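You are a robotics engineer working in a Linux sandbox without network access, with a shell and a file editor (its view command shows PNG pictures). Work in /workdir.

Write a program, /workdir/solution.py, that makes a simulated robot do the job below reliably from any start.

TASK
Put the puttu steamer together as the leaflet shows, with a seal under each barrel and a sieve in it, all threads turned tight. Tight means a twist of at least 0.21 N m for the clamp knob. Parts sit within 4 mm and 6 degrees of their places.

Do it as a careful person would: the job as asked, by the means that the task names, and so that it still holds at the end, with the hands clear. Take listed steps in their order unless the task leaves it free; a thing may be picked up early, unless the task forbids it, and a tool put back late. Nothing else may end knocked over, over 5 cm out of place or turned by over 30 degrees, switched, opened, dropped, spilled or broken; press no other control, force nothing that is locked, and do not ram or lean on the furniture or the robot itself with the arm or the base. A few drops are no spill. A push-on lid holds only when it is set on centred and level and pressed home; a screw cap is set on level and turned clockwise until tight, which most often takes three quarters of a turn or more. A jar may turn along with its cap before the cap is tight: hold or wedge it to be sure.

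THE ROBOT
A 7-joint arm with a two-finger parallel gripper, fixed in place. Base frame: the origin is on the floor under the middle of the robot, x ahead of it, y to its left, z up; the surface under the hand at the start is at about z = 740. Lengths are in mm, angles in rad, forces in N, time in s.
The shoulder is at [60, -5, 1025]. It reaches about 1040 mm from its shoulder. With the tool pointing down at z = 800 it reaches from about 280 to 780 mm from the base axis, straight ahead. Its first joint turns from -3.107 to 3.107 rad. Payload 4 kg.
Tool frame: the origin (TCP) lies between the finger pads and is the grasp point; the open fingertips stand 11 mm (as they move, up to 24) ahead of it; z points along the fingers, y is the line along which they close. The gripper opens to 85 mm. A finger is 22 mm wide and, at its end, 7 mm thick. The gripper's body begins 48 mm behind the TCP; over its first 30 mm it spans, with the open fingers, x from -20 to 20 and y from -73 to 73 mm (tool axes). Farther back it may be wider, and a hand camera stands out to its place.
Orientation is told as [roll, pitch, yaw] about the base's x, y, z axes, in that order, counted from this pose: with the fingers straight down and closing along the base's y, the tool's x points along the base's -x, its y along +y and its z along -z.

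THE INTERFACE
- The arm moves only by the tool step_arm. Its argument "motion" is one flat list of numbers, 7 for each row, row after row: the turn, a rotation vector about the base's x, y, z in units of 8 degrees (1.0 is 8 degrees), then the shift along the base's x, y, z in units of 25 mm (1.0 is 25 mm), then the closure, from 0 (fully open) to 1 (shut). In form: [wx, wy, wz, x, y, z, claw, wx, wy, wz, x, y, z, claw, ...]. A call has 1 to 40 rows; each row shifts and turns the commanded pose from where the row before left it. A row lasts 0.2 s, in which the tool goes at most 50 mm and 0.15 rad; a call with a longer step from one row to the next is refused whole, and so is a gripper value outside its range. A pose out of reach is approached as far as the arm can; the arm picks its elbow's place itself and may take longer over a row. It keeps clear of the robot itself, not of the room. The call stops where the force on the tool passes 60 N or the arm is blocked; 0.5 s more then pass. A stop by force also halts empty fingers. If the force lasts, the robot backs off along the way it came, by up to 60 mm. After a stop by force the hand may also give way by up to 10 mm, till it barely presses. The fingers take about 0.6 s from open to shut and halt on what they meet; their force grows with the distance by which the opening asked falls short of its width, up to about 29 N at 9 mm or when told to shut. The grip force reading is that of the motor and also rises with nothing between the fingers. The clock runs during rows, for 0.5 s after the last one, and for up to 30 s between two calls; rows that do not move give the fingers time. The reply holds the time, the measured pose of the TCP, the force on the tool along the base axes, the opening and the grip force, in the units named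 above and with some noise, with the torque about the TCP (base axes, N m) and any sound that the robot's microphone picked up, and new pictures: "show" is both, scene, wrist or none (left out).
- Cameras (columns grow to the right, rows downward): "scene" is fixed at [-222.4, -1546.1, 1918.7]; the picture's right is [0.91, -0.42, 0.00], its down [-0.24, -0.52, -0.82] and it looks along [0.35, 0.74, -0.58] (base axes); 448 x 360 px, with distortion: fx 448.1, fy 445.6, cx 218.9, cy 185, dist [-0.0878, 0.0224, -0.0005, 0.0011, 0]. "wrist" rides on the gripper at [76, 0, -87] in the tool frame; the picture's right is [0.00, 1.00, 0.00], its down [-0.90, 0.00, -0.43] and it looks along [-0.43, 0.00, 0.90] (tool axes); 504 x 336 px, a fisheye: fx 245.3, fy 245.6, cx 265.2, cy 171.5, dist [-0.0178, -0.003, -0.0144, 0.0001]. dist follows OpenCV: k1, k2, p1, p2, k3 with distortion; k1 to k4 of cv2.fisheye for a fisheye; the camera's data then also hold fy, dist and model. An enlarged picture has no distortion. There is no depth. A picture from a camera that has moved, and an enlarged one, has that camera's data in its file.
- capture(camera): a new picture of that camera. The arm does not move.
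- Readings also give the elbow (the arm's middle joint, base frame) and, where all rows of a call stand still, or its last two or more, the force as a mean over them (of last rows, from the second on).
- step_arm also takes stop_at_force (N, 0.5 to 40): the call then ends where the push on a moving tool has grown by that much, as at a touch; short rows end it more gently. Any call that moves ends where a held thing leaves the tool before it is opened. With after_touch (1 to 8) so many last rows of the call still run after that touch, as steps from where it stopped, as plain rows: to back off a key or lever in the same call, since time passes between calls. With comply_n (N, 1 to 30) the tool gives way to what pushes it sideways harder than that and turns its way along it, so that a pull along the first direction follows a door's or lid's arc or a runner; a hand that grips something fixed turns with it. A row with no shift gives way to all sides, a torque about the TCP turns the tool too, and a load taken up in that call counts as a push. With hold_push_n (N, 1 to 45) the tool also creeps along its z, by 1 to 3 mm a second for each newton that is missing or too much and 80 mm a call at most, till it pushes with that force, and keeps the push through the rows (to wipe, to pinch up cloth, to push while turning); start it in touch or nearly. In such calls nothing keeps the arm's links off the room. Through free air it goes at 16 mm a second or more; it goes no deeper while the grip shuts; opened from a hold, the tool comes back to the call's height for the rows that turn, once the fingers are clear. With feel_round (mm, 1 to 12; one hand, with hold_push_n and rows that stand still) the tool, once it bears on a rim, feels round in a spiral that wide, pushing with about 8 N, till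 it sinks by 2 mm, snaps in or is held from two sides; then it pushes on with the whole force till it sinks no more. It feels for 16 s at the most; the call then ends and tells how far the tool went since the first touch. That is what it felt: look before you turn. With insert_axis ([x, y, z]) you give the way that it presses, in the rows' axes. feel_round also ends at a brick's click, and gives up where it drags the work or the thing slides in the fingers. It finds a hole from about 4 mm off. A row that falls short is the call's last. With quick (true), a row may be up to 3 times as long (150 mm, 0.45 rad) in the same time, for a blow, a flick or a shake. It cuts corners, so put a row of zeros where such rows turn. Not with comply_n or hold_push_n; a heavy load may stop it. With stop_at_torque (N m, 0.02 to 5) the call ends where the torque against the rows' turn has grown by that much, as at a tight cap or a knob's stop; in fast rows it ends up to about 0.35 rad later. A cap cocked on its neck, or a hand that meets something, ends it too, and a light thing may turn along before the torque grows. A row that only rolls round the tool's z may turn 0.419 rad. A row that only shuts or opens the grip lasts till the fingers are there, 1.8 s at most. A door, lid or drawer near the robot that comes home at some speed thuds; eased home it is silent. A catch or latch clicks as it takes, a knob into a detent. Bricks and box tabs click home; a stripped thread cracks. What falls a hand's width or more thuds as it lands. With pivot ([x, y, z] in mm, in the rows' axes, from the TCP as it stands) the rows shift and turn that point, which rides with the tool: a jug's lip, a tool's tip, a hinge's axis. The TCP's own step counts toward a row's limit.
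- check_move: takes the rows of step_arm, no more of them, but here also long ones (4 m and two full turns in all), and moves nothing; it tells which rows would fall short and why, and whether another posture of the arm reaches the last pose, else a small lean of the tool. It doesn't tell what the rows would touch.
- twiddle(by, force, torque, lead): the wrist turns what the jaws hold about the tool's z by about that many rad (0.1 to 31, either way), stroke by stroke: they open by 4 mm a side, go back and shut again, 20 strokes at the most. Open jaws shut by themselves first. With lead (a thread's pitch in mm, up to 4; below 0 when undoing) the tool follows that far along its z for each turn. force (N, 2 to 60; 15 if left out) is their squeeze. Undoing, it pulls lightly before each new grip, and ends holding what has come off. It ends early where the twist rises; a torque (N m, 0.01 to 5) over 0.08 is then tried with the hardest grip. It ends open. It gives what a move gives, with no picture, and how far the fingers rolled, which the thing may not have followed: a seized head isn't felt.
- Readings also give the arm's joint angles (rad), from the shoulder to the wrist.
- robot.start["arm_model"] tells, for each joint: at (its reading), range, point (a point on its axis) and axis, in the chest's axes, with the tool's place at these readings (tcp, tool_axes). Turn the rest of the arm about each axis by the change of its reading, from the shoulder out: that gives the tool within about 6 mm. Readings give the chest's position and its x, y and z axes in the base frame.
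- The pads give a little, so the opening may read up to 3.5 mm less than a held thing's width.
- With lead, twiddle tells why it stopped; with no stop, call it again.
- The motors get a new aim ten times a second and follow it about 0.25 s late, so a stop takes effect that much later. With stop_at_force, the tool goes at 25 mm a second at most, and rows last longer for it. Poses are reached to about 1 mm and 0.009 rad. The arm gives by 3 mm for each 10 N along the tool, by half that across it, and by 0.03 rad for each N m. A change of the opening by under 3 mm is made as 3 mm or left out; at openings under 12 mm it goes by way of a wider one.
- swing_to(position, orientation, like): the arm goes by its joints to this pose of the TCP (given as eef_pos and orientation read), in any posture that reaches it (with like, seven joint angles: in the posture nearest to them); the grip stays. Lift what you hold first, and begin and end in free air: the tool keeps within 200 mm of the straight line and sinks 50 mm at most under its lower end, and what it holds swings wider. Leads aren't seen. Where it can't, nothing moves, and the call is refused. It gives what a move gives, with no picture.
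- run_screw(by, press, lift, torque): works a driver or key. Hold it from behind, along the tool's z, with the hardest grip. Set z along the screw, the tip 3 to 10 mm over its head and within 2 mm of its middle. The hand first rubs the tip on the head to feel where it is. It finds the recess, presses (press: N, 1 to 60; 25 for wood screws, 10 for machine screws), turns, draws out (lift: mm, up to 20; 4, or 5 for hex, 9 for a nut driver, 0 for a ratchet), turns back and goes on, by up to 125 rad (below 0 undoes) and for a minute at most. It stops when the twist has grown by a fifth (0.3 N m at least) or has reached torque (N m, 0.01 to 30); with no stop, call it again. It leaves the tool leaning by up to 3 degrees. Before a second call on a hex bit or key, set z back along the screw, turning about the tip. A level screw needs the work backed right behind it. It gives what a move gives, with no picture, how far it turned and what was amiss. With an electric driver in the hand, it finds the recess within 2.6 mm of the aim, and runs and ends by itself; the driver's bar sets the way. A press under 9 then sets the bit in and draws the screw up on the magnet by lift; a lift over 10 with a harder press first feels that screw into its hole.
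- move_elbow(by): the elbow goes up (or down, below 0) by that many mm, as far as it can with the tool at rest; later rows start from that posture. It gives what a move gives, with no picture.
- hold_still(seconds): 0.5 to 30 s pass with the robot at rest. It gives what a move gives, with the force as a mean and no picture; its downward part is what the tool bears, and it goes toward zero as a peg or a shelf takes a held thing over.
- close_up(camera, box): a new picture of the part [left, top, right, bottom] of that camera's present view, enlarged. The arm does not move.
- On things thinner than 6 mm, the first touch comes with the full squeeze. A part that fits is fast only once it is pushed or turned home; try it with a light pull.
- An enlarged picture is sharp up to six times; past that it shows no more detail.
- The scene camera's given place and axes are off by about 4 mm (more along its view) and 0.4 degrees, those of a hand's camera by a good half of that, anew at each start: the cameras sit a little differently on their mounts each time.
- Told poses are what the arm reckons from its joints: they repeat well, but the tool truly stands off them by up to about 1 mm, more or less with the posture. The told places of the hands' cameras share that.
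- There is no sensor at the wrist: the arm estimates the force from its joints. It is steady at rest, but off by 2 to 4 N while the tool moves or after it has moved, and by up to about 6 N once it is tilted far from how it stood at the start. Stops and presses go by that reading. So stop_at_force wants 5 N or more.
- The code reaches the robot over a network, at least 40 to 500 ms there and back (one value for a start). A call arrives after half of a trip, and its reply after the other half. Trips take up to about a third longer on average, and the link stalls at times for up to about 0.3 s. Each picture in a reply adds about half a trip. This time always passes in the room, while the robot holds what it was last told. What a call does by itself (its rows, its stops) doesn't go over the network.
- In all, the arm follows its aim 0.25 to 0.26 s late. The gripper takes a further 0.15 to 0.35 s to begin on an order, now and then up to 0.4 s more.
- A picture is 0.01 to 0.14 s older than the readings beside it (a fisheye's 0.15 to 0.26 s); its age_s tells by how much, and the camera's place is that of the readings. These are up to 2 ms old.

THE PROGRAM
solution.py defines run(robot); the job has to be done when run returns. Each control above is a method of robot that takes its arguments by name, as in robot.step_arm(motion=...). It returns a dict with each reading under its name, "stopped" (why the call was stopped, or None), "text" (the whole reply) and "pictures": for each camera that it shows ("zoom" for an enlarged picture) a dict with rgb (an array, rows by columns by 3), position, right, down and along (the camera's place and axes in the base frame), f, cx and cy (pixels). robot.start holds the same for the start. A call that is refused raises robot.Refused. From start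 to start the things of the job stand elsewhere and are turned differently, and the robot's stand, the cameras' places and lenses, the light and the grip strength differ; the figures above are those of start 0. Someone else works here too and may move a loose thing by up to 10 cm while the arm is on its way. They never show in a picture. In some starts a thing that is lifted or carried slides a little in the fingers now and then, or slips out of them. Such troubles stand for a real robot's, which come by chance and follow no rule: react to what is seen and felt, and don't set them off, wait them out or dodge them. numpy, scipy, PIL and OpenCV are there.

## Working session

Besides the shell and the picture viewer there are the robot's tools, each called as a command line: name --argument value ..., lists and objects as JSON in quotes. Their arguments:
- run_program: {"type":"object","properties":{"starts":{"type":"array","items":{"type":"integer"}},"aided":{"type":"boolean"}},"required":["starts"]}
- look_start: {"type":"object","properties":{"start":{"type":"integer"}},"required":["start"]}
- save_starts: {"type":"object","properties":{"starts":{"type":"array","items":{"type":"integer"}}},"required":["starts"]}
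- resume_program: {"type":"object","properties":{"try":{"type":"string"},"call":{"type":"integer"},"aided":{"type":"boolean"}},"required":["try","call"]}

Start 0 reads:
clock: 0.0
eef_pos: [437.6, -179.8, 1098.5]
orientation: [0.0, 0.0, 0.002]
ft_force: [0.0, 0.0, 0.0]
torque: [0.0, 0.0, 0.0]
grip_width: 85.1
grip_force: 0.0
joint angles: [-0.077, 0.262, 0.504, 1.41, -0.126, 1.503, -2.566]
elbow: [170.9, -15.0, 1430.1]
chest position: [-0.1, -0.1, 1024.9]
chest axes: [[1.0, -0.0002, 0.0], [0.0002, 1.0, 0.0], [0.0, 0.0, 1.0]]
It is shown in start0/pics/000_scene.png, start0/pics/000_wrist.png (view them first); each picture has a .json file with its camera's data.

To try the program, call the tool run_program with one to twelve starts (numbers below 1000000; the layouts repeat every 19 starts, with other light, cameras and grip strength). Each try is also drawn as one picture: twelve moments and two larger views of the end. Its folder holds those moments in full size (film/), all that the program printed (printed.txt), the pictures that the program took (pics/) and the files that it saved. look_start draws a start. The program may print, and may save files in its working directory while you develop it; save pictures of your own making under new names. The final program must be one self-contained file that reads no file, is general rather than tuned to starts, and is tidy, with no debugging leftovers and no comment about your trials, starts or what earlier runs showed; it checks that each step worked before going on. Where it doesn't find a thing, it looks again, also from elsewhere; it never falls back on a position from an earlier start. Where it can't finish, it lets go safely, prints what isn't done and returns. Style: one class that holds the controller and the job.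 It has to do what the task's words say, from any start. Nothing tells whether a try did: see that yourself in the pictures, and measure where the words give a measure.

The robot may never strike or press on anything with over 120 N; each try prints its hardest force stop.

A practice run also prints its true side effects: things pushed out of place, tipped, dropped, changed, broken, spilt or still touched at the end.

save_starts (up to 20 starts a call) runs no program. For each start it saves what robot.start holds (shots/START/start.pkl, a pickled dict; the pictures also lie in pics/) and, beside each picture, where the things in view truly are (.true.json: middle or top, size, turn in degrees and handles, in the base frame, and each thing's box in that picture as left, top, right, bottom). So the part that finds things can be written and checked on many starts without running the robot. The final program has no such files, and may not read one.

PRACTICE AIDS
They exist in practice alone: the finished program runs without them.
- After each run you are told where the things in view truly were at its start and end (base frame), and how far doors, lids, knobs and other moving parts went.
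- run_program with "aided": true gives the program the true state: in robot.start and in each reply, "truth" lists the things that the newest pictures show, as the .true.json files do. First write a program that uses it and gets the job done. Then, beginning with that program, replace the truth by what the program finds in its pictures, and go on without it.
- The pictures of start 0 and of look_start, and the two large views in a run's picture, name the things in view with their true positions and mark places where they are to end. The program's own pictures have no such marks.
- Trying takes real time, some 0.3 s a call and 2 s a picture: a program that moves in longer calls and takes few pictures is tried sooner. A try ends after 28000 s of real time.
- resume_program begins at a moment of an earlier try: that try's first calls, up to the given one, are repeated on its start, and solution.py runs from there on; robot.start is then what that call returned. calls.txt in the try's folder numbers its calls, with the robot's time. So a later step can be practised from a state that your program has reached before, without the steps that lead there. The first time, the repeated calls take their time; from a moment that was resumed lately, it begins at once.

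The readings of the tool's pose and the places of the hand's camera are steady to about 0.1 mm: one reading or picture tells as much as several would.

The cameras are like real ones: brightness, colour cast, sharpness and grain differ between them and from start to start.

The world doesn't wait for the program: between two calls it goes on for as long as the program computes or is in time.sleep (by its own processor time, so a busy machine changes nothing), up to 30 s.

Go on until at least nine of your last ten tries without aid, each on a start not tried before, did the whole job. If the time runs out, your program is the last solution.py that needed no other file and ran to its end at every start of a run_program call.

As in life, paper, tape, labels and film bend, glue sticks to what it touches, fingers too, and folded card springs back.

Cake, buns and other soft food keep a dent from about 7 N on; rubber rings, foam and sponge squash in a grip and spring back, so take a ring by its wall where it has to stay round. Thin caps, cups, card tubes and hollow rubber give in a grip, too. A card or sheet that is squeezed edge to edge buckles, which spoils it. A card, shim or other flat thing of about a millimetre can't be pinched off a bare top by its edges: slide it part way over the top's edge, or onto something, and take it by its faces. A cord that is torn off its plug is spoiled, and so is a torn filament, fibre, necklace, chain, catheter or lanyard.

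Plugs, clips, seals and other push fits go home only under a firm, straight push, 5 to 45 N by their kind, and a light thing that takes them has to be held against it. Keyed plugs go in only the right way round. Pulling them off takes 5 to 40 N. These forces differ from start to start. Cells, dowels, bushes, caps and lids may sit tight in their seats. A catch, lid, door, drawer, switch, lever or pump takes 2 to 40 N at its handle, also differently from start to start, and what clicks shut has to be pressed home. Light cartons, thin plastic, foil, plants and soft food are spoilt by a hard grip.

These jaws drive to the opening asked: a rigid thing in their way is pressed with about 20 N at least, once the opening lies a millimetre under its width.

```bash
cd /workdir; ls -laR . | head -50; cat start0/pics/*.json; nproc; python3 -V
```

```text
.:
total 16
drwxr-xr-x  4 agent agent 4096 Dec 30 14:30 .
drwxr-xr-x 22 root  root  4096 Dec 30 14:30 ..
drwxr-xr-x  2 agent agent 4096 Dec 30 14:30 pics
drwxr-xr-x  3 agent agent 4096 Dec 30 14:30 start0

./pics:
total 8
drwxr-xr-x 2 agent agent 4096 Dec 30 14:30 .
drwxr-xr-x 4 agent agent 4096 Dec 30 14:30 ..

./start0:
total 12
drwxr-xr-x 3 agent agent 4096 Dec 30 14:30 .
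drwxr-xr-x 4 agent agent 4096 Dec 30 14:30 ..
drwxr-xr-x 2 agent agent 4096 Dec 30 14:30 pics

./start0/pics:
total 516
drwxr-xr-x 2 agent agent   4096 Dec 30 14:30 .
drwxr-xr-x 3 agent agent   4096 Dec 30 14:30 ..
-rw-r--r-- 1 agent agent    278 Jan  1  1970 000_scene.json
-rw-r--r-- 1 agent agent 242701 Jan  1  1970 000_scene.png
-rw-r--r-- 1 agent agent    271 Jan  1  1970 000_wrist.json
-rw-r--r-- 1 agent agent 264364 Jan  1  1970 000_wrist.png
{"position": [-222.4, -1546.1, 1918.7], "right": [0.9057, -0.4239, 0.0], "down": [-0.2443, -0.5221, -0.8171], "along": [0.3463, 0.7401, -0.5764], "f": 448.1, "cx": 218.9, "cy": 185.0, "fy": 445.6, "dist": [-0.0878, 0.0224, -0.0005, 0.0011, 0], "model": "radial", "age_s": 0.043}{"position": [361.9, -179.9, 1185.1], "right": [-0.0026, 1.0, 0.0001], "down": [0.9028, 0.0024, 0.4302], "along": [0.4302, 0.0011, -0.9028], "f": 245.3, "cx": 265.2, "cy": 171.5, "fy": 245.6, "dist": [-0.0178, -0.003, -0.0144, 0.0001], "model": "fisheye", "age_s": 0.187}2
Python 3.13.15
```

View /workdir/start0/pics/000_scene.png

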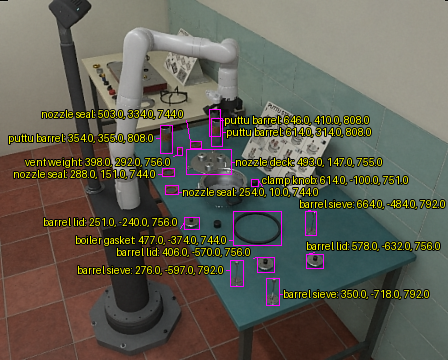

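View /workdir/start0/pics/000_wrist.png

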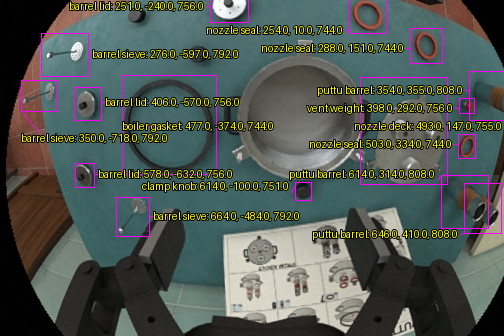

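save_starts --starts '[0,1,2,3,4,5,6,7,8,9,10,11,12,13,14,15,16,17,18]'

```text
shots/0: start.pkl, pics/000_scene.true.json, pics/000_wrist.true.json
shots/1: start.pkl, pics/000_scene.true.json, pics/000_wrist.true.json
shots/2: start.pkl, pics/000_scene.true.json, pics/000_wrist.true.json
shots/3: start.pkl, pics/000_scene.true.json, pics/000_wrist.true.json
shots/4: start.pkl, pics/000_scene.true.json, pics/000_wrist.true.json
shots/5: start.pkl, pics/000_scene.true.json, pics/000_wrist.true.json
shots/6: start.pkl, pics/000_scene.true.json, pics/000_wrist.true.json
shots/7: start.pkl, pics/000_scene.true.json, pics/000_wrist.true.json
shots/8: start.pkl, pics/000_scene.true.json, pics/000_wrist.true.json
shots/9: start.pkl, pics/000_scene.true.json, pics/000_wrist.true.json
shots/10: start.pkl, pics/000_scene.true.json, pics/000_wrist.true.json
shots/11: start.pkl, pics/000_scene.true.json, pics/000_wrist.true.json
shots/12: start.pkl, pics/000_scene.true.json, pics/000_wrist.true.json
shots/13: start.pkl, pics/000_scene.true.json, pics/000_wrist.true.json
shots/14: start.pkl, pics/000_scene.true.json, pics/000_wrist.true.json
shots/15: start.pkl, pics/000_scene.true.json, pics/000_wrist.true.json
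shots/16: start.pkl, pics/000_scene.true.json, pics/000_wrist.true.json
shots/17: start.pkl, pics/000_scene.true.json, pics/000_wrist.true.json
shots/18: start.pkl, pics/000_scene.true.json, pics/000_wrist.true.json
```

look_start --start 1

```text
clock: 0.0
eef_pos: [447.3, -121.7, 1079.9]
orientation: [0.0, 0.0, -0.002]
ft_force: [0.0, 0.0, 0.0]
torque: [0.0, 0.0, 0.0]
grip_width: 85.2
grip_force: 0.1
joint angles: [0.073, 0.234, 0.496, 1.503, -0.112, 1.433, -2.716]
elbow: [160.8, 0.8, 1432.9]
chest position: [0.1, -0.0, 1024.9]
chest axes: [[1.0, -0.0002, 0.0], [0.0002, 1.0, 0.0], [0.0, 0.0, 1.0]]
pictures: runs/002_start1/pics/000_scene.png, runs/002_start1/pics/000_wrist.png
```

```bash
cd /workdir; cat shots/0/pics/000_scene.true.json; echo; cat shots/0/pics/000_wrist.true.json; echo; python3 -c "
import pickle
d=pickle.load(open('shots/0/start.pkl','rb'))
for k,v in d.items():
    if k=='pictures':
        for c,p in v.items(): print(c,{a:(b if a!='rgb' else b.shape) for a,b in p.items()})
    else: print(k,v)
"; pip list 2>/dev/null
```

```text
{"time_s": 0.0, "things": [{"name": "boiler gasket", "centre": [477.0, -374.0, 744.0], "size": [193.0, 188.0, 9.0], "yaw": -85.0, "tilt": 0, "foot_top_z": [740.0, 749.0], "box": [233, 211, 281, 245]}, {"name": "nozzle deck", "centre": [493.0, 147.0, 755.0], "size": [222.0, 226.0, 30.0], "yaw": -92.0, "tilt": 0, "foot_top_z": [740.0, 770.0], "box": [186, 149, 231, 174]}, {"name": "vent weight", "centre": [398.0, 292.0, 756.0], "size": [22.0, 22.0, 32.0], "yaw": 91.0, "tilt": 0, "foot_top_z": [740.0, 772.0], "box": [177, 147, 182, 155]}, {"name": "nozzle seal", "centre": [254.0, 10.0, 744.0], "size": [58.0, 55.0, 9.0], "yaw": 114.0, "tilt": 0, "foot_top_z": [740.0, 749.0], "box": [165, 185, 178, 194]}, {"name": "puttu barrel",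 "centre": [646.0, 410.0, 808.0], "size": [51.0, 52.0, 135.0], "yaw": -137.0, "tilt": 0, "foot_top_z": [740.0, 875.0], "box": [209, 109, 220, 136]}, {"name": "barrel sieve", "centre": [276.0, -597.0, 792.0], "size": [44.0, 44.0, 104.0], "yaw": -146.0, "tilt": 0, "foot_top_z": [740.0, 844.0], "box": [230, 260, 243, 286]}, {"name": "barrel lid", "centre": [406.0, -570.0, 756.0], "size": [59.0, 59.0, 31.0], "yaw": 168.0, "tilt": 0, "foot_top_z": [740.0, 771.0], "box": [257, 257, 274, 272]}, {"name": "nozzle seal", "centre": [503.0, 334.0, 744.0], "size": [58.0, 55.0, 9.0], "yaw": 52.0, "tilt": 0, "foot_top_z": [740.0, 749.0], "box": [190, 141, 201, 148]}, {"name": "puttu barrel", "centre": [354.0, 355.0, 808.0], "size": [51.0, 52.0, 135.0], "yaw": 47.0, "tilt": 0, "foot_top_z": [740.0, 875.0], "box": [160, 125, 172, 153]}, {"name": "barrel sieve", "centre": [664.0, -484.0, 792.0], "size": [44.0, 44.0, 104.0], "yaw": -1.0, "tilt": 0, "foot_top_z": [740.0, 844.0], "box": [305, 211, 316, 235]}, {"name": "barrel lid", "centre": [251.0, -240.0, 756.0], "size": [59.0, 59.0, 31.0], "yaw": 65.0, "tilt": 0, "foot_top_z": [740.0, 771.0], "box": [184, 217, 199, 229]}, {"name": "nozzle seal", "centre": [288.0, 151.0, 744.0], "size": [58.0, 55.0, 9.0], "yaw": 31.0, "tilt": 0, "foot_top_z": [740.0, 749.0], "box": [162, 168, 174, 176]}, {"name": "puttu barrel", "centre": [614.0, 314.0, 808.0], "size": [51.0, 52.0, 135.0], "yaw": -88.0, "tilt": 0, "foot_top_z": [740.0, 875.0], "box": [211, 118, 222, 146]}, {"name": "barrel sieve", "centre": [350.0, -718.0, 792.0], "size": [44.0, 44.0, 104.0], "yaw": -7.0, "tilt": 0, "foot_top_z": [740.0, 844.0], "box": [266, 278, 279, 305]}, {"name": "barrel lid", "centre": [578.0, -632.0, 756.0], "size": [59.0, 59.0, 31.0], "yaw": -31.0, "tilt": 0, "foot_top_z":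 [740.0, 771.0], "box": [306, 254, 323, 268]}, {"name": "clamp knob", "centre": [614.0, -100.0, 751.0], "size": [30.0, 30.0, 22.0], "yaw": 140.0, "tilt": 0, "foot_top_z": [740.0, 762.0], "box": [251, 179, 258, 186]}]}
{"time_s": 0.0, "things": [{"name": "boiler gasket", "centre": [477.0, -374.0, 744.0], "size": [193.0, 188.0, 9.0], "yaw": -85.0, "tilt": 0, "foot_top_z": [740.0, 749.0], "box": [122, 75, 216, 174]}, {"name": "nozzle deck", "centre": [493.0, 147.0, 755.0], "size": [222.0, 226.0, 30.0], "yaw": -92.0, "tilt": 0, "foot_top_z": [740.0, 770.0], "box": [360, 77, 447, 184]}, {"name": "vent weight", "centre": [398.0, 292.0, 756.0], "size": [22.0, 22.0, 32.0], "yaw": 91.0, "tilt": 0, "foot_top_z": [740.0, 772.0], "box": [459, 98, 474, 113]}, {"name": "nozzle seal", "centre": [254.0, 10.0, 744.0], "size": [58.0, 55.0, 9.0], "yaw": 114.0, "tilt": 0, "foot_top_z": [740.0, 749.0], "box": [349, -3, 386, 33]}, {"name": "puttu barrel", "centre": [646.0, 410.0, 808.0], "size": [51.0, 52.0, 135.0], "yaw": -137.0, "tilt": 0, "foot_top_z": [740.0, 875.0], "box": [464, 183, 501, 233]}, {"name": "barrel sieve", "centre": [276.0, -597.0, 792.0], "size": [44.0, 44.0, 104.0], "yaw": -146.0, "tilt": 0, "foot_top_z": [740.0, 844.0], "box": [41, 33, 88, 76]}, {"name": "barrel lid", "centre": [406.0, -570.0, 756.0], "size": [59.0, 59.0, 31.0], "yaw": 168.0, "tilt": 0, "foot_top_z": [740.0, 771.0], "box": [74, 87, 101, 120]}, {"name": "nozzle seal", "centre": [503.0, 334.0, 744.0], "size": [58.0, 55.0, 9.0], "yaw": 52.0, "tilt": 0, "foot_top_z": [740.0, 749.0], "box": [458, 134, 475, 158]}, {"name": "puttu barrel", "centre": [354.0, 355.0, 808.0], "size": [51.0, 52.0, 135.0], "yaw": 47.0, "tilt": 0, "foot_top_z": [740.0, 875.0], "box": [469, 71, 520, 120]}, {"name": "barrel sieve", "centre":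 [664.0, -484.0, 792.0], "size": [44.0, 44.0, 104.0], "yaw": -1.0, "tilt": 0, "foot_top_z": [740.0, 844.0], "box": [116, 197, 149, 236]}, {"name": "barrel lid", "centre": [251.0, -240.0, 756.0], "size": [59.0, 59.0, 31.0], "yaw": 65.0, "tilt": 0, "foot_top_z": [740.0, 771.0], "box": [210, -12, 248, 22]}, {"name": "nozzle seal", "centre": [288.0, 151.0, 744.0], "size": [58.0, 55.0, 9.0], "yaw": 31.0, "tilt": 0, "foot_top_z": [740.0, 749.0], "box": [410, 28, 442, 63]}, {"name": "puttu barrel", "centre": [614.0, 314.0, 808.0], "size": [51.0, 52.0, 135.0], "yaw": -88.0, "tilt": 0, "foot_top_z": [740.0, 875.0], "box": [441, 175, 488, 228]}, {"name": "barrel sieve", "centre": [350.0, -718.0, 792.0], "size": [44.0, 44.0, 104.0], "yaw": -7.0, "tilt": 0, "foot_top_z": [740.0, 844.0], "box": [21, 80, 57, 111]}, {"name": "barrel lid", "centre": [578.0, -632.0, 756.0], "size": [59.0, 59.0, 31.0], "yaw": -31.0, "tilt": 0, "foot_top_z": [740.0, 771.0], "box": [75, 163, 94, 187]}, {"name": "clamp knob", "centre": [614.0, -100.0, 751.0], "size": [30.0, 30.0, 22.0], "yaw": 140.0, "tilt": 0, "foot_top_z": [740.0, 762.0], "box": [295, 182, 311, 200]}]}
stopped None
text clock: 0.0
eef_pos: [437.6, -179.8, 1098.5]
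orientation: [0.0, 0.0, 0.002]
ft_force: [0.0, 0.0, 0.0]
torque: [0.0, 0.0, 0.0]
grip_width: 85.1
grip_force: 0.0
joint angles: [-0.077, 0.262, 0.504, 1.41, -0.126, 1.503, -2.566]
elbow: [170.9, -15.0, 1430.1]
chest position: [-0.1, -0.1, 1024.9]
chest axes: [[1.0, -0.0002, 0.0], [0.0002, 1.0, 0.0], [0.0, 0.0, 1.0]]
clock 0.0
eef_pos [437.6, -179.8, 1098.5]
orientation [0.0, 0.0, 0.002]
ft_force [0.0, 0.0, 0.0]
torque [0.0, 0.0, 0.0]
grip_width 85.1
grip_force 0.0
joint angles [-0.077, 0.262, 0.504, 1.41, -0.126, 1.503, -2.566]
elbow [170.9, -15.0, 1430.1]
chest position [-0.1, -0.1, 1024.9]
chest axes [[1.0, -0.0002, 0.0], [0.0002, 1.0, 0.0], [0.0, 0.0, 1.0]]
scene {'position': array([ -222.4, -1546.1,  1918.7]), 'right': array([ 0.9057, -0.4239,  0.    ]), 'down': array([-0.2443, -0.5221, -0.8171]), 'along': array([ 0.3463,  0.7401, -0.5764]), 'f': 448.1, 'cx': 218.9, 'cy': 185.0, 'fy': 445.6, 'dist': array([-0.0878,  0.0224, -0.0005,  0.0011,  0.    ]), 'model': 'radial', 'age_s': 0.043, 'rgb': (360, 448, 3)}
wrist {'position': array([ 361.9, -179.9, 1185.1]), 'right': array([-2.6e-03,  1.0e+00,  1.0e-04]), 'down': array([0.9028, 0.0024, 0.4302]), 'along': array([ 0.4302,  0.0011, -0.9028]), 'f': 245.3, 'cx': 265.2, 'cy': 171.5, 'fy': 245.6, 'dist': array([-0.0178, -0.003 , -0.0144,  0.0001]), 'model': 'fisheye', 'age_s': 0.187, 'rgb': (336, 504, 3)}
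arm_model {'at': [-0.0761, 0.2618, 0.50423, 1.40953, -0.12497, 1.50186, -2.56528], 'range': [[-3.05433, 3.05433], [-2.19911, 2.19911], [-3.05433, 3.05433], [0.03491, 2.53073], [-3.05433, 3.05433], [-2.04204, 2.04204], [-3.05433, 3.05433]], 'point': [[60.0, 0.0, -128.4], [59.6, -5.4, 0.0], [113.4, -15.9, 203.2], [171.1, -14.7, 405.6], [349.0, -122.3, 390.5], [437.8, -179.6, 383.3], [437.9, -179.6, 215.8]], 'axis': [[0.0, 0.0, 1.0], [0.076, 0.9971, 0.0], [-0.2581, 0.0197, -0.9659], [0.5319, 0.8375, -0.125], [-0.8375, 0.5421, 0.0686], [0.5434, 0.8395, -0.0008], [0.0002, 0.0008, 1.0]], 'slides': [False, False, False, False, False, False, False], 'tcp': [437.9, -179.7, 73.8], 'tool_axes': [[-1.0, -0.0018, 0.0002], [-0.0018, 1.0, -0.0008], [-0.0002, -0.0008, -1.0]]}
```

View /workdir/runs/002_start1/pics/000_scene.png

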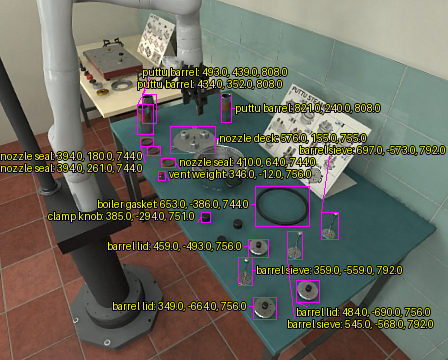

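View /workdir/runs/002_start1/pics/000_wrist.png

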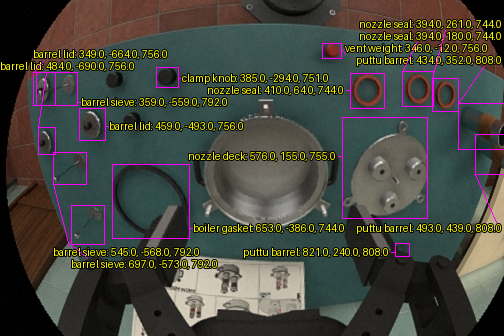

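```bash
cd /workdir; mkdir -p tools v; cat > tools/mont.py <<'E'
import sys, cv2, numpy as np
def mont(files,out,cols=2,scale=1.0):
    ims=[cv2.imread(f) if isinstance(f,str) else f for f in files]
    ims=[cv2.resize(i,None,fx=scale,fy=scale,interpolation=cv2.INTER_CUBIC) for i in ims]
    h=max(i.shape[0] for i in ims); w=max(i.shape[1] for i in ims)
    rows=(len(ims)+cols-1)//cols
    M=np.zeros((rows*h,cols*w,3),np.uint8)
    for k,i in enumerate(ims):
        M[(k//cols)*h:(k//cols)*h+i.shape[0],(k%cols)*w:(k%cols)*w+i.shape[1]]=i
    cv2.imwrite(out,M)
if __name__=='__main__':
    mont(sys.argv[4:],sys.argv[1],int(sys.argv[2]),float(sys.argv[3]))
E
python3 - <<'E'
import pickle,cv2,sys
sys.path.insert(0,'tools')
from mont import mont
W=[];S=[]
for s in range(19):
    d=pickle.load(open(f'shots/{s}/start.pkl','rb'))
    W.append(d['pictures']['wrist']['rgb'][:,:,::-1].copy());S.append(d['pictures']['scene']['rgb'][:,:,::-1].copy())
    print(s,d['eef_pos'],d['orientation'],W[-1].shape,S[-1].shape,d['pictures']['wrist']['f'],d['pictures']['wrist']['position'],d['pictures']['scene']['position'],d['pictures']['scene']['f'], d['chest position'])
mont(W[:12],'v/w0.png',3,1);mont(W[12:],'v/w1.png',3,1)
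mont(S[:12],'v/s0.png',4,1);mont(S[12:],'v/s1.png',4,1)
E
```

```text
0 [437.6, -179.8, 1098.5] [0.0, 0.0, 0.002] (336, 504, 3) (360, 448, 3) 245.3 [ 361.9 -179.9 1185.1] [ -222.4 -1546.1  1918.7] 448.1 [-0.1, -0.1, 1024.9]
1 [447.3, -121.7, 1079.9] [0.0, 0.0, -0.002] (336, 504, 3) (360, 448, 3) 245.3 [ 372.  -121.8 1166.3] [  37.8 -918.2 1542.8] 308.1 [0.1, -0.0, 1024.9]
2 [400.6, -330.7, 1015.2] [0.0, -0.002, 0.002] (336, 504, 3) (360, 448, 3) 245.3 [ 324.7 -331.3 1101.5] [-426.5 -432.2 1692.6] 333.3 [0.1, 0.1, 1024.8]
3 [265.1, -446.3, 1015.4] [0.0, 0.0, -0.002] (336, 504, 3) (360, 448, 3) 245.3 [ 189.  -445.9 1101.8] [ -708.4 -1041.4  1664.6] 391.0 [-0.0, -0.1, 1024.9]
4 [441.1, 129.6, 1036.1] [0.0, 0.0, 0.0] (336, 504, 3) (360, 448, 3) 245.3 [ 365.2  130.  1122.7] [  99.6  522.6 1715.8] 348.2 [-0.1, 0.1, 1024.8]
5 [493.4, 17.5, 1049.3] [0.0, 0.0, -0.002] (336, 504, 3) (360, 448, 3) 245.3 [ 417.2   17.6 1135.7] [  328.3 -1294.1  1684.1] 396.8 [0.1, -0.1, 1024.8]
6 [447.7, -308.2, 1037.7] [0.0, 0.0, 0.0] (336, 504, 3) (360, 448, 3) 245.3 [ 371.9 -309.  1123.8] [-411.8 -649.5 1744.9] 275.0 [0.1, -0.0, 1024.8]
7 [431.8, 157.7, 1022.0] [0.0, 0.0, -0.002] (336, 504, 3) (360, 448, 3) 245.3 [ 355.6  158.5 1108.1] [-309.  -729.3 1562.3] 289.4 [0.0, 0.0, 1024.8]
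8 [387.9, 246.5, 1109.6] [0.0, 0.0, 0.0] (336, 504, 3) (360, 448, 3) 245.3 [ 312.8  246.  1195.9] [ -96.   544.3 1667. ] 373.2 [-0.1, -0.1, 1024.7]
9 [454.7, 79.9, 1074.9] [0.0, -0.002, -0.002] (336, 504, 3) (360, 448, 3) 245.3 [ 378.5   79.4 1160.9] [  -35.8 -1333.   2261.4] 444.0 [0.0, -0.1, 1024.7]
10 [525.2, 139.4, 1083.5] [-0.001, 0.0, 0.0] (336, 504, 3) (360, 448, 3) 245.3 [ 449.1  139.9 1169.8] [ 139.5 -907.1 1617.8] 293.6 [-0.1, 0.1, 1024.8]
11 [487.1, -226.2, 1036.7] [0.0, 0.0, 0.0] (336, 504, 3) (360, 448, 3) 245.3 [ 411.2 -225.7 1122.8] [ 335.6  766.1 1701.4] 320.4 [0.0, -0.1, 1024.9]
12 [530.0, 15.9, 1042.4] [-0.002, -0.001, 0.002] (336, 504, 3) (360, 448, 3) 245.3 [ 454.4   15.5 1128.7] [-508.  -674.8 1486.6] 333.9 [-0.1, 0.3, 1024.9]
13 [474.7, -264.9, 1024.1] [-0.001, -0.002, 0.0] (336, 504, 3) (360, 448, 3) 245.3 [ 399.1 -264.4 1110.5] [  43.8 -875.6 1614.1] 281.3 [0.1, 0.1, 1024.9]
14 [459.7, 20.7, 1068.9] [-0.002, 0.0, -0.002] (336, 504, 3) (360, 448, 3) 245.3 [ 384.4   20.4 1155.1] [   8.2  606.3 1675. ] 310.5 [0.0, -0.2, 1024.7]
15 [299.2, -339.8, 1063.6] [0.0, 0.0, 0.0] (336, 504, 3) (360, 448, 3) 245.3 [ 222.9 -339.6 1150.1] [ 769.7  724.7 2324.3] 448.1 [0.1, 0.1, 1024.9]
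16 [487.2, 88.9, 1029.2] [0.0, 0.0, 0.0] (336, 504, 3) (360, 448, 3) 245.3 [ 411.1   88.3 1115.6] [  -79.7 -1045.6  1922.2] 409.4 [-0.1, 0.1, 1024.8]
17 [422.5, 181.1, 1035.4] [0.0, 0.0, 0.0] (336, 504, 3) (360, 448, 3) 245.3 [ 346.8  180.5 1121.7] [  216.  -1110.4  1475. ] 306.3 [-0.1, -0.0, 1024.5]
18 [332.8, -267.3, 1024.3] [0.0, 0.0, 0.0] (336, 504, 3) (360, 448, 3) 245.3 [ 256.7 -267.3 1110. ] [ 243.7  628.2 1663.4] 331.8 [0.0, -0.0, 1024.9]
```

View /workdir/v/w0.png

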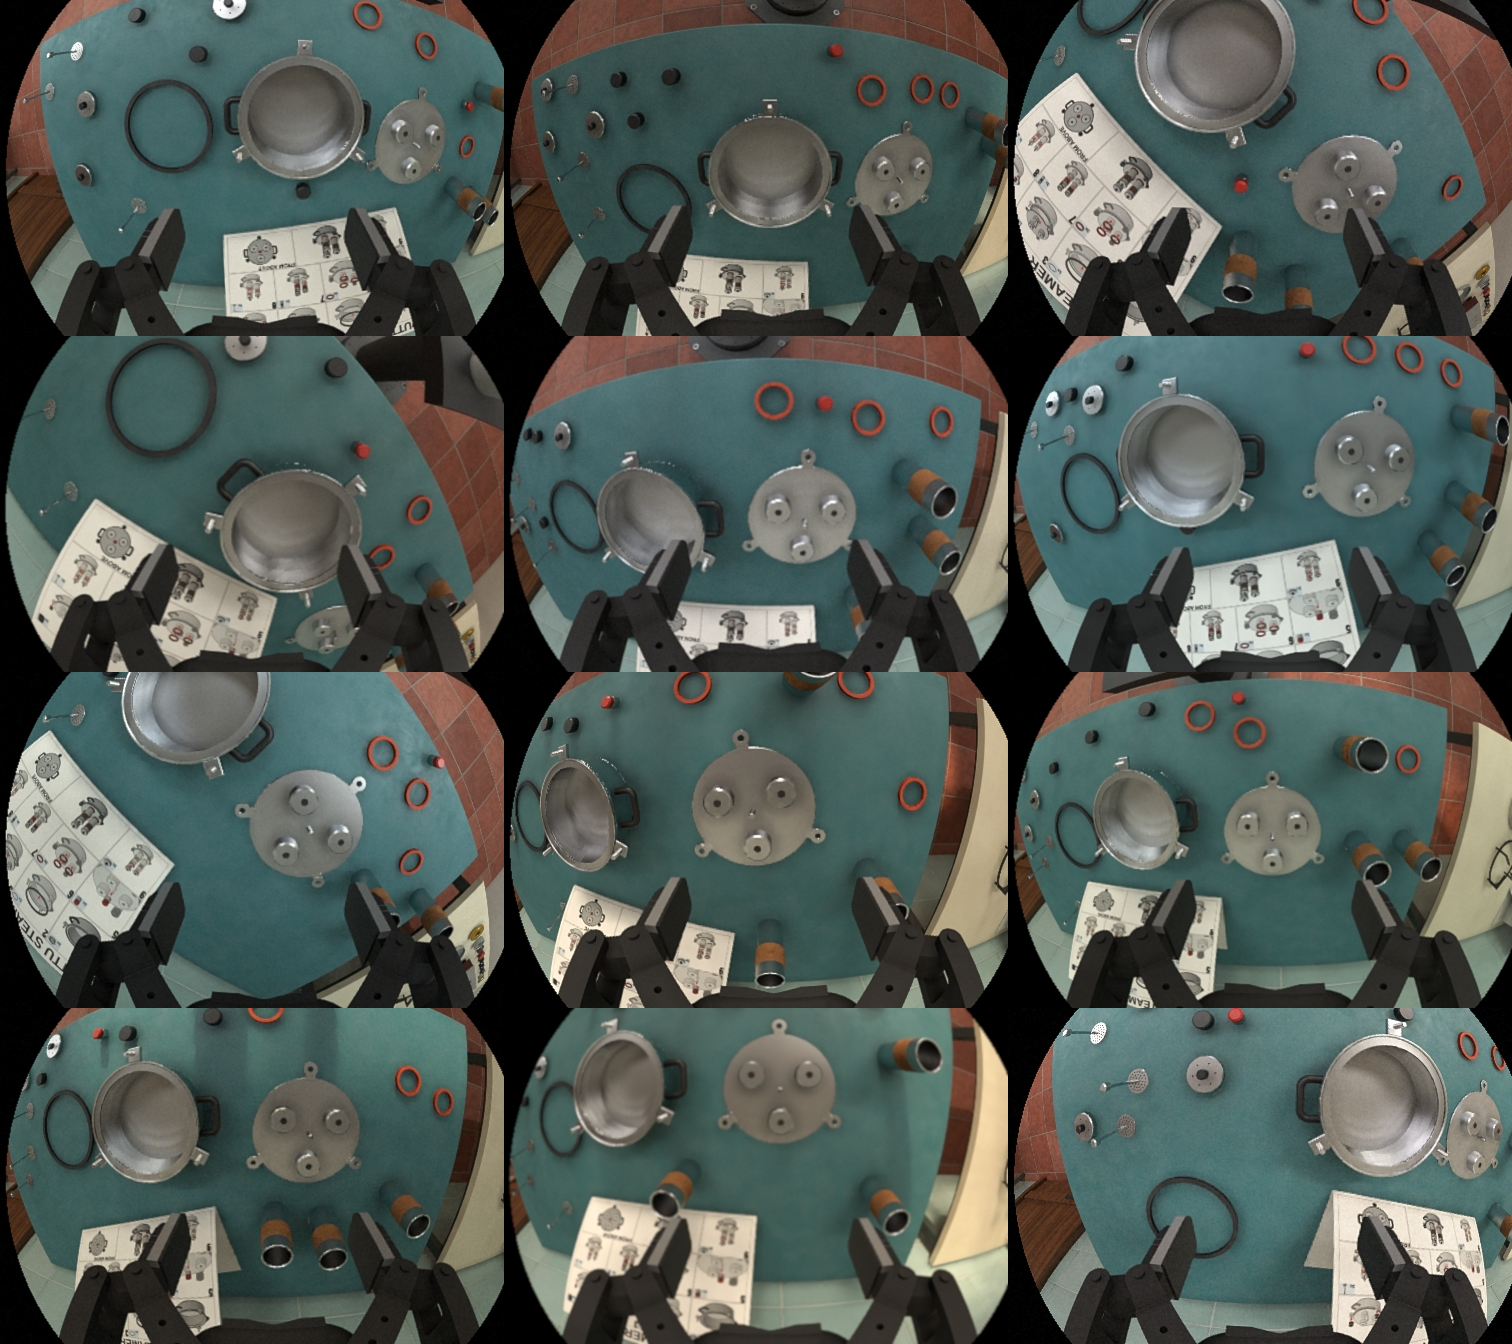

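View /workdir/v/s0.png

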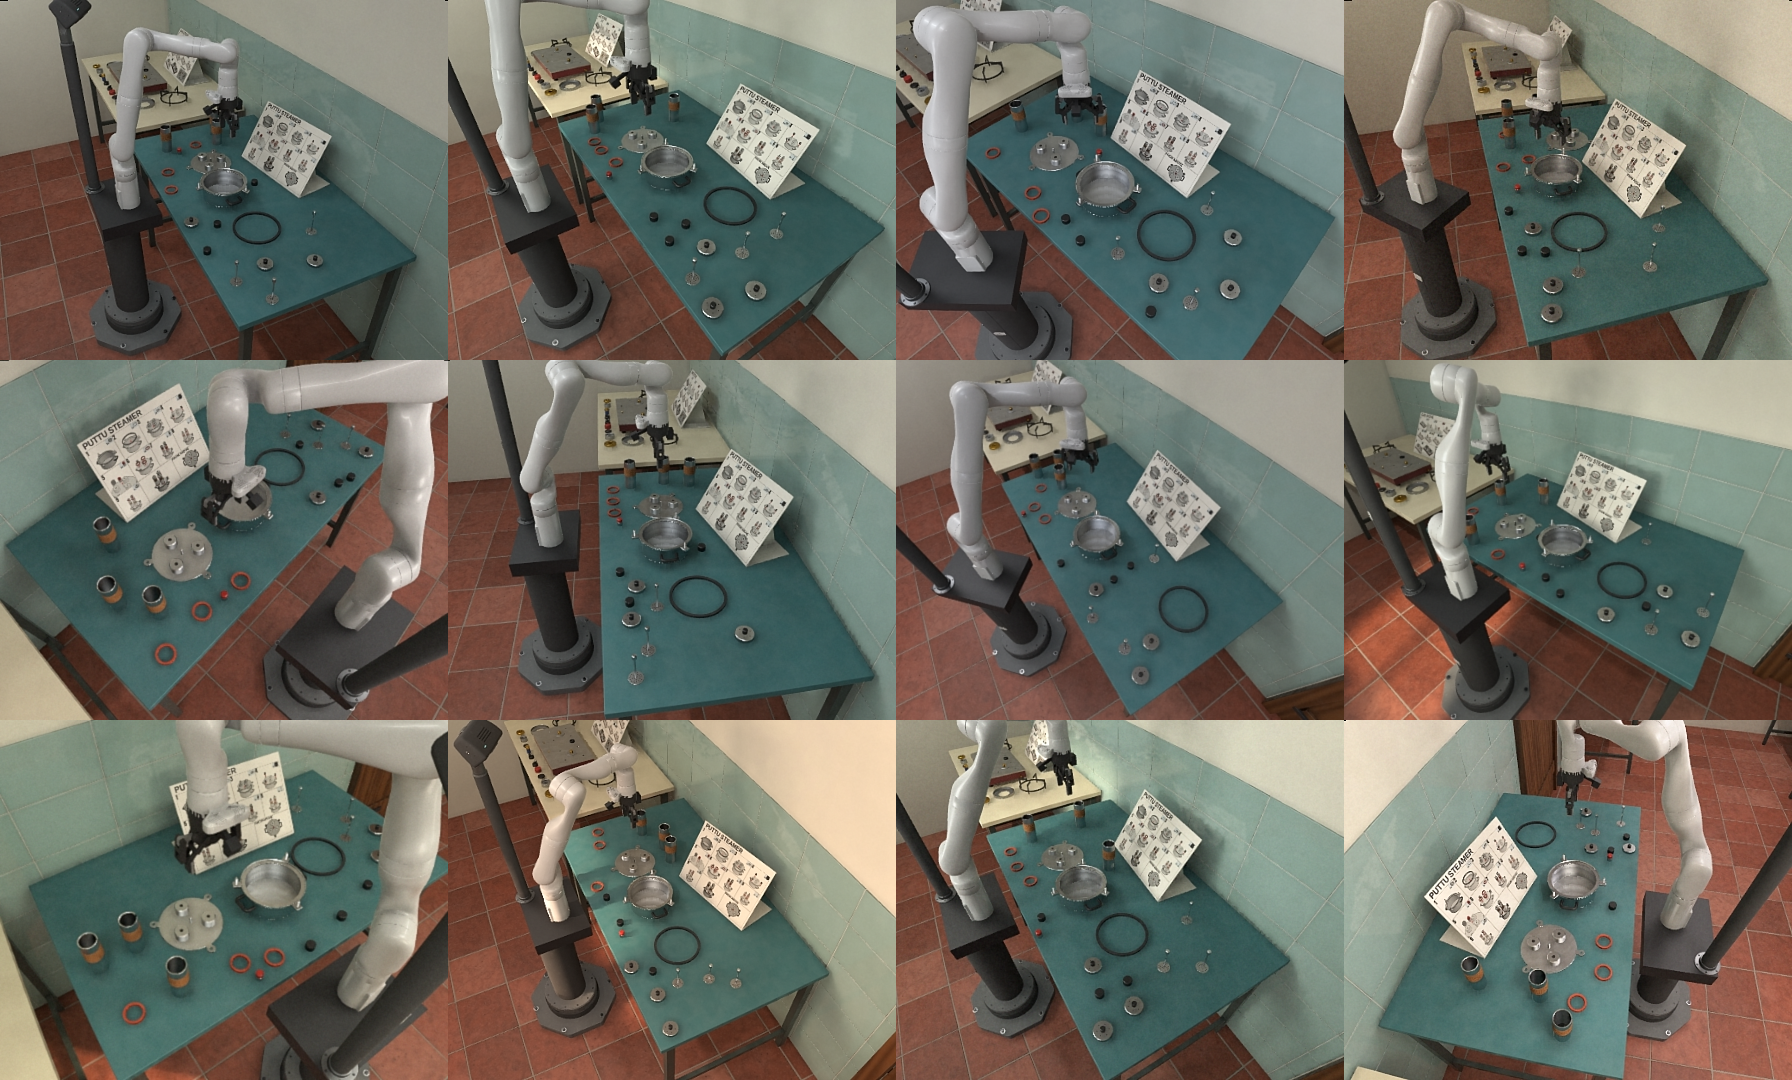

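```bash
cd /workdir; cat > solution.py <<'E'
import numpy as np
def run(robot):
    for box in ([75,20,215,160],[80,25,160,95],[130,25,210,95],[90,70,170,140],[140,55,220,125]):
        r=robot.close_up(camera='scene',box=box)
        p=r['pictures']['zoom']
        print({k:(v if k!='rgb' else v.shape) for k,v in p.items()})
    print(r['text'])
    r=robot.close_up(camera='wrist',box=[230,100,370,240])
    p=r['pictures']['zoom']
    print({k:(v if k!='rgb' else v.shape) for k,v in p.items()})
    r=robot.close_up(camera='wrist',box=[80,100,220,240])
    r=robot.close_up(camera='wrist',box=[0,0,504,336])
    p=r['pictures']['zoom']
    print({k:(v if k!='rgb' else v.shape) for k,v in p.items()})
    print(r.keys())
    for t in r['truth']: print(t)
E
```

```text
(no output)
```

run_program --starts '[4]' --aided true

```text
start 4: the program ran to its end; ended at 2 s after 8 calls; force stops 0; side effects: none; picture: runs/003_start4/film.png
truly, at the start (base frame, mm): boiler gasket middle [577.0, -329.0, 744.0], turned 172.0 degrees; nozzle deck middle [560.0, 191.0, 755.0], turned -91.0 degrees; vent weight middle [371.0, 212.0, 756.0], turned 160.0 degrees; nozzle seal middle [369.0, 137.0, 744.0], turned 163.0 degrees; puttu barrel middle [479.0, 375.0, 808.0], turned -70.0 degrees; barrel sieve middle [537.0, -533.0, 792.0], turned -80.0 degrees; barrel lid middle [381.0, -296.0, 756.0], turned 68.0 degrees; nozzle seal middle [388.0, 290.0, 744.0], turned 167.0 degrees; puttu barrel middle [593.0, 441.0, 808.0], turned 10.0 degrees; barrel sieve middle [452.0, -609.0, 792.0], turned -9.0 degrees; barrel lid middle [602.0, -628.0, 756.0], turned 87.0 degrees; nozzle seal middle [373.0, 449.0, 744.0], turned -66.0 degrees; puttu barrel middle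 [763.0, 327.0, 808.0], turned 39.0 degrees; barrel sieve middle [672.0, -494.0, 792.0], turned 45.0 degrees; barrel lid middle [371.0, -626.0, 756.0], turned 82.0 degrees; clamp knob middle [345.0, -464.0, 751.0], turned -9.0 degrees
truly, at the end (base frame, mm): boiler gasket middle [577.0, -329.0, 744.0], turned 172.0 degrees; nozzle deck middle [560.0, 191.0, 755.0], turned -91.0 degrees; vent weight middle [371.0, 212.0, 756.0], turned 160.0 degrees; nozzle seal middle [369.0, 137.0, 744.0], turned 163.0 degrees; puttu barrel middle [479.0, 375.0, 808.0], turned -70.0 degrees; barrel sieve middle [537.0, -533.0, 792.0], turned -80.0 degrees; barrel lid middle [381.0, -296.0, 756.0], turned 68.0 degrees; nozzle seal middle [388.0, 290.0, 744.0], turned 167.0 degrees; puttu barrel middle [593.0, 441.0, 808.0], turned 10.0 degrees; barrel sieve middle [452.0, -609.0, 792.0], turned -9.0 degrees; barrel lid middle [602.0, -628.0, 756.0], turned 87.0 degrees; nozzle seal middle [373.0, 449.0, 744.0], turned -66.0 degrees; puttu barrel middle [763.0, 327.0, 808.0], turned 39.0 degrees; barrel sieve middle [672.0, -494.0, 792.0], turned 45.0 degrees; barrel lid middle [371.0, -626.0, 756.0], turned 82.0 degrees; clamp knob middle [345.0, -464.0, 751.0], turned -9.0 degrees
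, -6.000e-04,  4.305e-01]), 'along': array([ 0.4305, -0.0018, -0.9026]), 'f': 117.5, 'cx': 251.8, 'cy': 251.8, 'age_s': 0.238, 'rgb': (504, 504, 3)}
dict_keys(['stopped', 'text', '0.48 times; it has an f, cx and cy of its own', 'truth', 'pictures'])
{'name': 'boiler gasket', 'centre': [577.0, -329.0, 744.0], 'size': [193.0, 188.0, 9.0], 'yaw': 172.0, 'tilt': 0, 'foot_top_z': [740.0, 749.0]}
{'name': 'nozzle deck', 'centre': [560.0, 191.0, 755.0], 'size': [222.0, 226.0, 30.0], 'yaw': -91.0, 'tilt': 0, 'foot_top_z': [740.0, 770.0]}
{'name': 'vent weight', 'centre': [371.0, 212.0, 756.0], 'size': [22.0, 22.0, 32.0], 'yaw': 160.0, 'tilt': 0, 'foot_top_z': [740.0, 772.0]}
{'name': 'nozzle seal', 'centre': [369.0, 137.0, 744.0], 'size': [58.0, 55.0, 9.0], 'yaw': 163.0, 'tilt': 0, 'foot_top_z': [740.0, 749.0]}
{'name': 'puttu barrel', 'centre': [479.0, 375.0, 808.0], 'size': [51.0, 52.0, 135.0], 'yaw': -70.0, 'tilt': 0, 'foot_top_z': [740.0, 875.0]}
{'name': 'barrel sieve', 'centre': [537.0, -533.0, 792.0], 'size': [44.0, 44.0, 104.0], 'yaw': -80.0, 'tilt': 0, 'foot_top_z': [740.0, 844.0]}
{'name': 'barrel lid', 'centre': [381.0, -296.0, 756.0], 'size': [59.0, 59.0, 31.0], 'yaw': 68.0, 'tilt': 0, 'foot_top_z': [740.0, 771.0]}
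{'name': 'nozzle seal', 'centre': [388.0, 290.0, 744.0], 'size': [58.0, 55.0, 9.0], 'yaw': 167.0, 'tilt': 0, 'foot_top_z': [740.0, 749.0]}
{'name': 'puttu barrel', 'centre': [593.0, 441.0, 808.0], 'size': [51.0, 52.0, 135.0], 'yaw': 10.0, 'tilt': 0, 'foot_top_z': [740.0, 875.0]}
{'name': 'barrel sieve', 'centre': [452.0, -609.0, 792.0], 'size': [44.0, 44.0, 104.0], 'yaw': -9.0, 'tilt': 0, 'foot_top_z': [740.0, 844.0]}
{'name': 'barrel lid', 'centre': [602.0, -628.0, 756.0], 'size': [59.0, 59.0, 31.0], 'yaw': 87.0, 'tilt': 0, 'foot_top_z': [740.0, 771.0]}
{'name': 'nozzle seal', 'centre': [373.0, 449.0, 744.0], 'size': [58.0, 55.0, 9.0], 'yaw': -66.0, 'tilt': 0, 'foot_top_z': [740.0, 749.0]}
{'name': 'puttu barrel', 'centre': [763.0, 327.0, 808.0], 'size': [51.0, 52.0, 135.0], 'yaw': 39.0, 'tilt': 0, 'foot_top_z': [740.0, 875.0]}
{'name': 'barrel sieve', 'centre': [672.0, -494.0, 792.0], 'size': [44.0, 44.0, 104.0], 'yaw': 45.0, 'tilt': 0, 'foot_top_z': [740.0, 844.0]}
{'name': 'barrel lid', 'centre': [371.0, -626.0, 756.0], 'size': [59.0, 59.0, 31.0], 'yaw': 82.0, 'tilt': 0, 'foot_top_z': [740.0, 771.0]}
{'name': 'clamp knob', 'centre': [345.0, -464.0, 751.0], 'size': [30.0, 30.0, 22.0], 'yaw': -9.0, 'tilt': 0, 'foot_top_z': [740.0, 762.0]}
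```

```bash
cd /workdir; ls runs/003_start4 runs/003_start4/*/; head -c 2500 runs/003_start4/printed.txt; cat runs/003_start4/calls.txt
```

```text
runs/003_start4:
calls.txt
film
film.png
pics
printed.txt
solution.py

runs/003_start4/film/:
00_0s.png
01_0s.png
02_0s.png
03_0s.png
04_0s.png
05_0s.png
06_2s.png
07_2s.png
08_2s.png
09_2s.png
10_2s.png
11_2s.png

runs/003_start4/pics/:
000_scene.json
000_scene.png
000_wrist.json
000_wrist.png
001_zoom.json
001_zoom.png
002_zoom.json
002_zoom.png
003_zoom.json
003_zoom.png
004_zoom.json
004_zoom.png
005_zoom.json
005_zoom.png
006_zoom.json
006_zoom.png
007_zoom.json
007_zoom.png
008_zoom.json
008_zoom.png
{'position': array([  99.6,  522.6, 1715.8]), 'right': array([-0.7324, -0.6809,  0.    ]), 'down': array([-0.5794,  0.6233, -0.5252]), 'along': array([ 0.3576, -0.3846, -0.851 ]), 'f': 851.6, 'cx': 411.0, 'cy': 419.8, 'age_s': 0.107, 'rgb': (358, 448, 3)}
{'position': array([  99.6,  522.6, 1715.8]), 'right': array([-0.7324, -0.6809,  0.    ]), 'down': array([-0.5794,  0.6233, -0.5252]), 'along': array([ 0.3576, -0.3846, -0.851 ]), 'f': 1665.3, 'cx': 709.5, 'cy': 794.7, 'age_s': 0.104, 'rgb': (358, 448, 3)}
{'position': array([  99.6,  522.6, 1715.8]), 'right': array([-0.7324, -0.6809,  0.    ]), 'down': array([-0.5794,  0.6233, -0.5252]), 'along': array([ 0.3576, -0.3846, -0.851 ]), 'f': 1693.0, 'cx': 467.3, 'cy': 801.1, 'age_s': 0.107, 'rgb': (358, 448, 3)}
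{'position': array([  99.6,  522.6, 1715.8]), 'right': array([-0.7324, -0.6809,  0.    ]), 'down': array([-0.5794,  0.6233, -0.5252]), 'along': array([ 0.3576, -0.3846, -0.851 ]), 'f': 1715.4, 'cx': 669.7, 'cy': 582.0, 'age_s': 0.093, 'rgb': (358, 448, 3)}
{'position': array([  99.6,  522.6, 1715.8]), 'right': array([-0.7324, -0.6809,  0.    ]), 'down': array([-0.5794,  0.6233, -0.5252]), 'along': array([ 0.3576, -0.3846, -0.851 ]), 'f': 1721.7, 'cx': 419.8, 'cy': 657.3, 'age_s': 0.106, 'rgb': (358, 448, 3)}
4.94 times; it has an f, cx and cy of its own
{'position': array([ 365.2,  130. , 1122.7]), 'right': array([ 0.0014,  1.    , -0.0013]), 'down': array([ 9.026e-01, -6.000e-04,  4.304e-01]), 'along': array([ 0.4304, -0.0018, -0.9026]), 'f': 800.0, 'cx': 122.3, 'cy': 257.7, 'age_s': 0.232, 'rgb': (504, 504, 3)}
{'position': array([ 365.2,  130. , 1122.7]), 'right': array([ 0.0014,  1.    , -0.0013]), 'down': array([ 9.026e-01, -6.000e-04,  4.305e-01]), 'along': array([ 0.4305, -0.0018, -0.9026]), 'f': 117.5, 'cx': 251.8, 'cy': 251.8, 'age_s': 0.238, 'rgb': (504, 504, 3)}
dict_keys(['stopped', 'text', '0.48 times; it has an f, cx and cy of its own', 'truth', 'pictures'])
{'name': 'boiler gasket', 'centre': [577.0, -329.0, 744.0], 'size': [193.0, 188.0, 9.0], 'yaw': 172.0, 'tilt': 0, 'foot_top_z': [740.0, 749.0]}
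{'name': 'nozzle deck', 'centre': [560.0, 191.0, 755.0], 'size': [222.0, 226.0, 30.0], 'yaw': -91.0, 'tilt': 0, 'foot_top_z': [740.0, 770.0]}
{'name': 'vent weight', 'centre': [371.0, 212.0, 756.0], 'size': [22.0, 22.0, 32.0], 'yaw': 160.0, 'tilt': 0, 'foot_top_z': [740.0, 772.0]}
{'name': 'nozzle seal', 'centre': [369.0, 137.0, 744.0], 'size': [58.0, 55.0, 9.0], 'yaw': 163.0, 'tilt': 0, 'foo1 0.1 s close_up
2 0.5 s close_up
3 0.7 s close_up
4 1.0 s close_up
5 1.3 s close_up
6 1.6 s close_up
7 1.9 s close_up
8 2.2 s close_up
```

View /workdir/runs/003_start4/film.png

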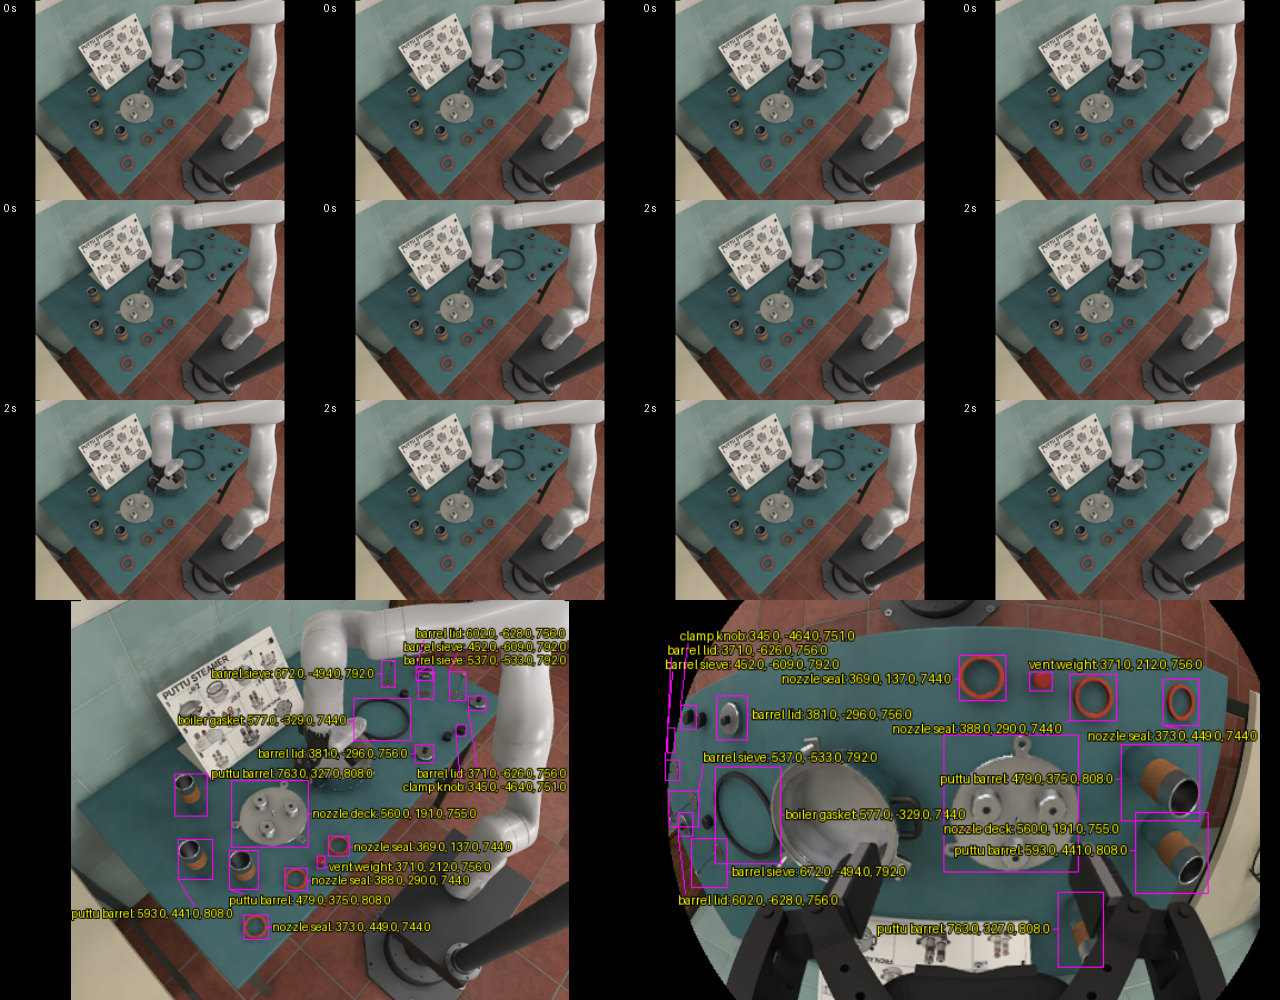

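```bash
cd /workdir; python3 tools/mont.py v/a.png 2 2 runs/003_start4/pics/00[2-5]_zoom.png;  python3 tools/mont.py v/b.png 2 1.6 runs/003_start4/pics/00[67]_zoom.png
```

```text
(no output)
```

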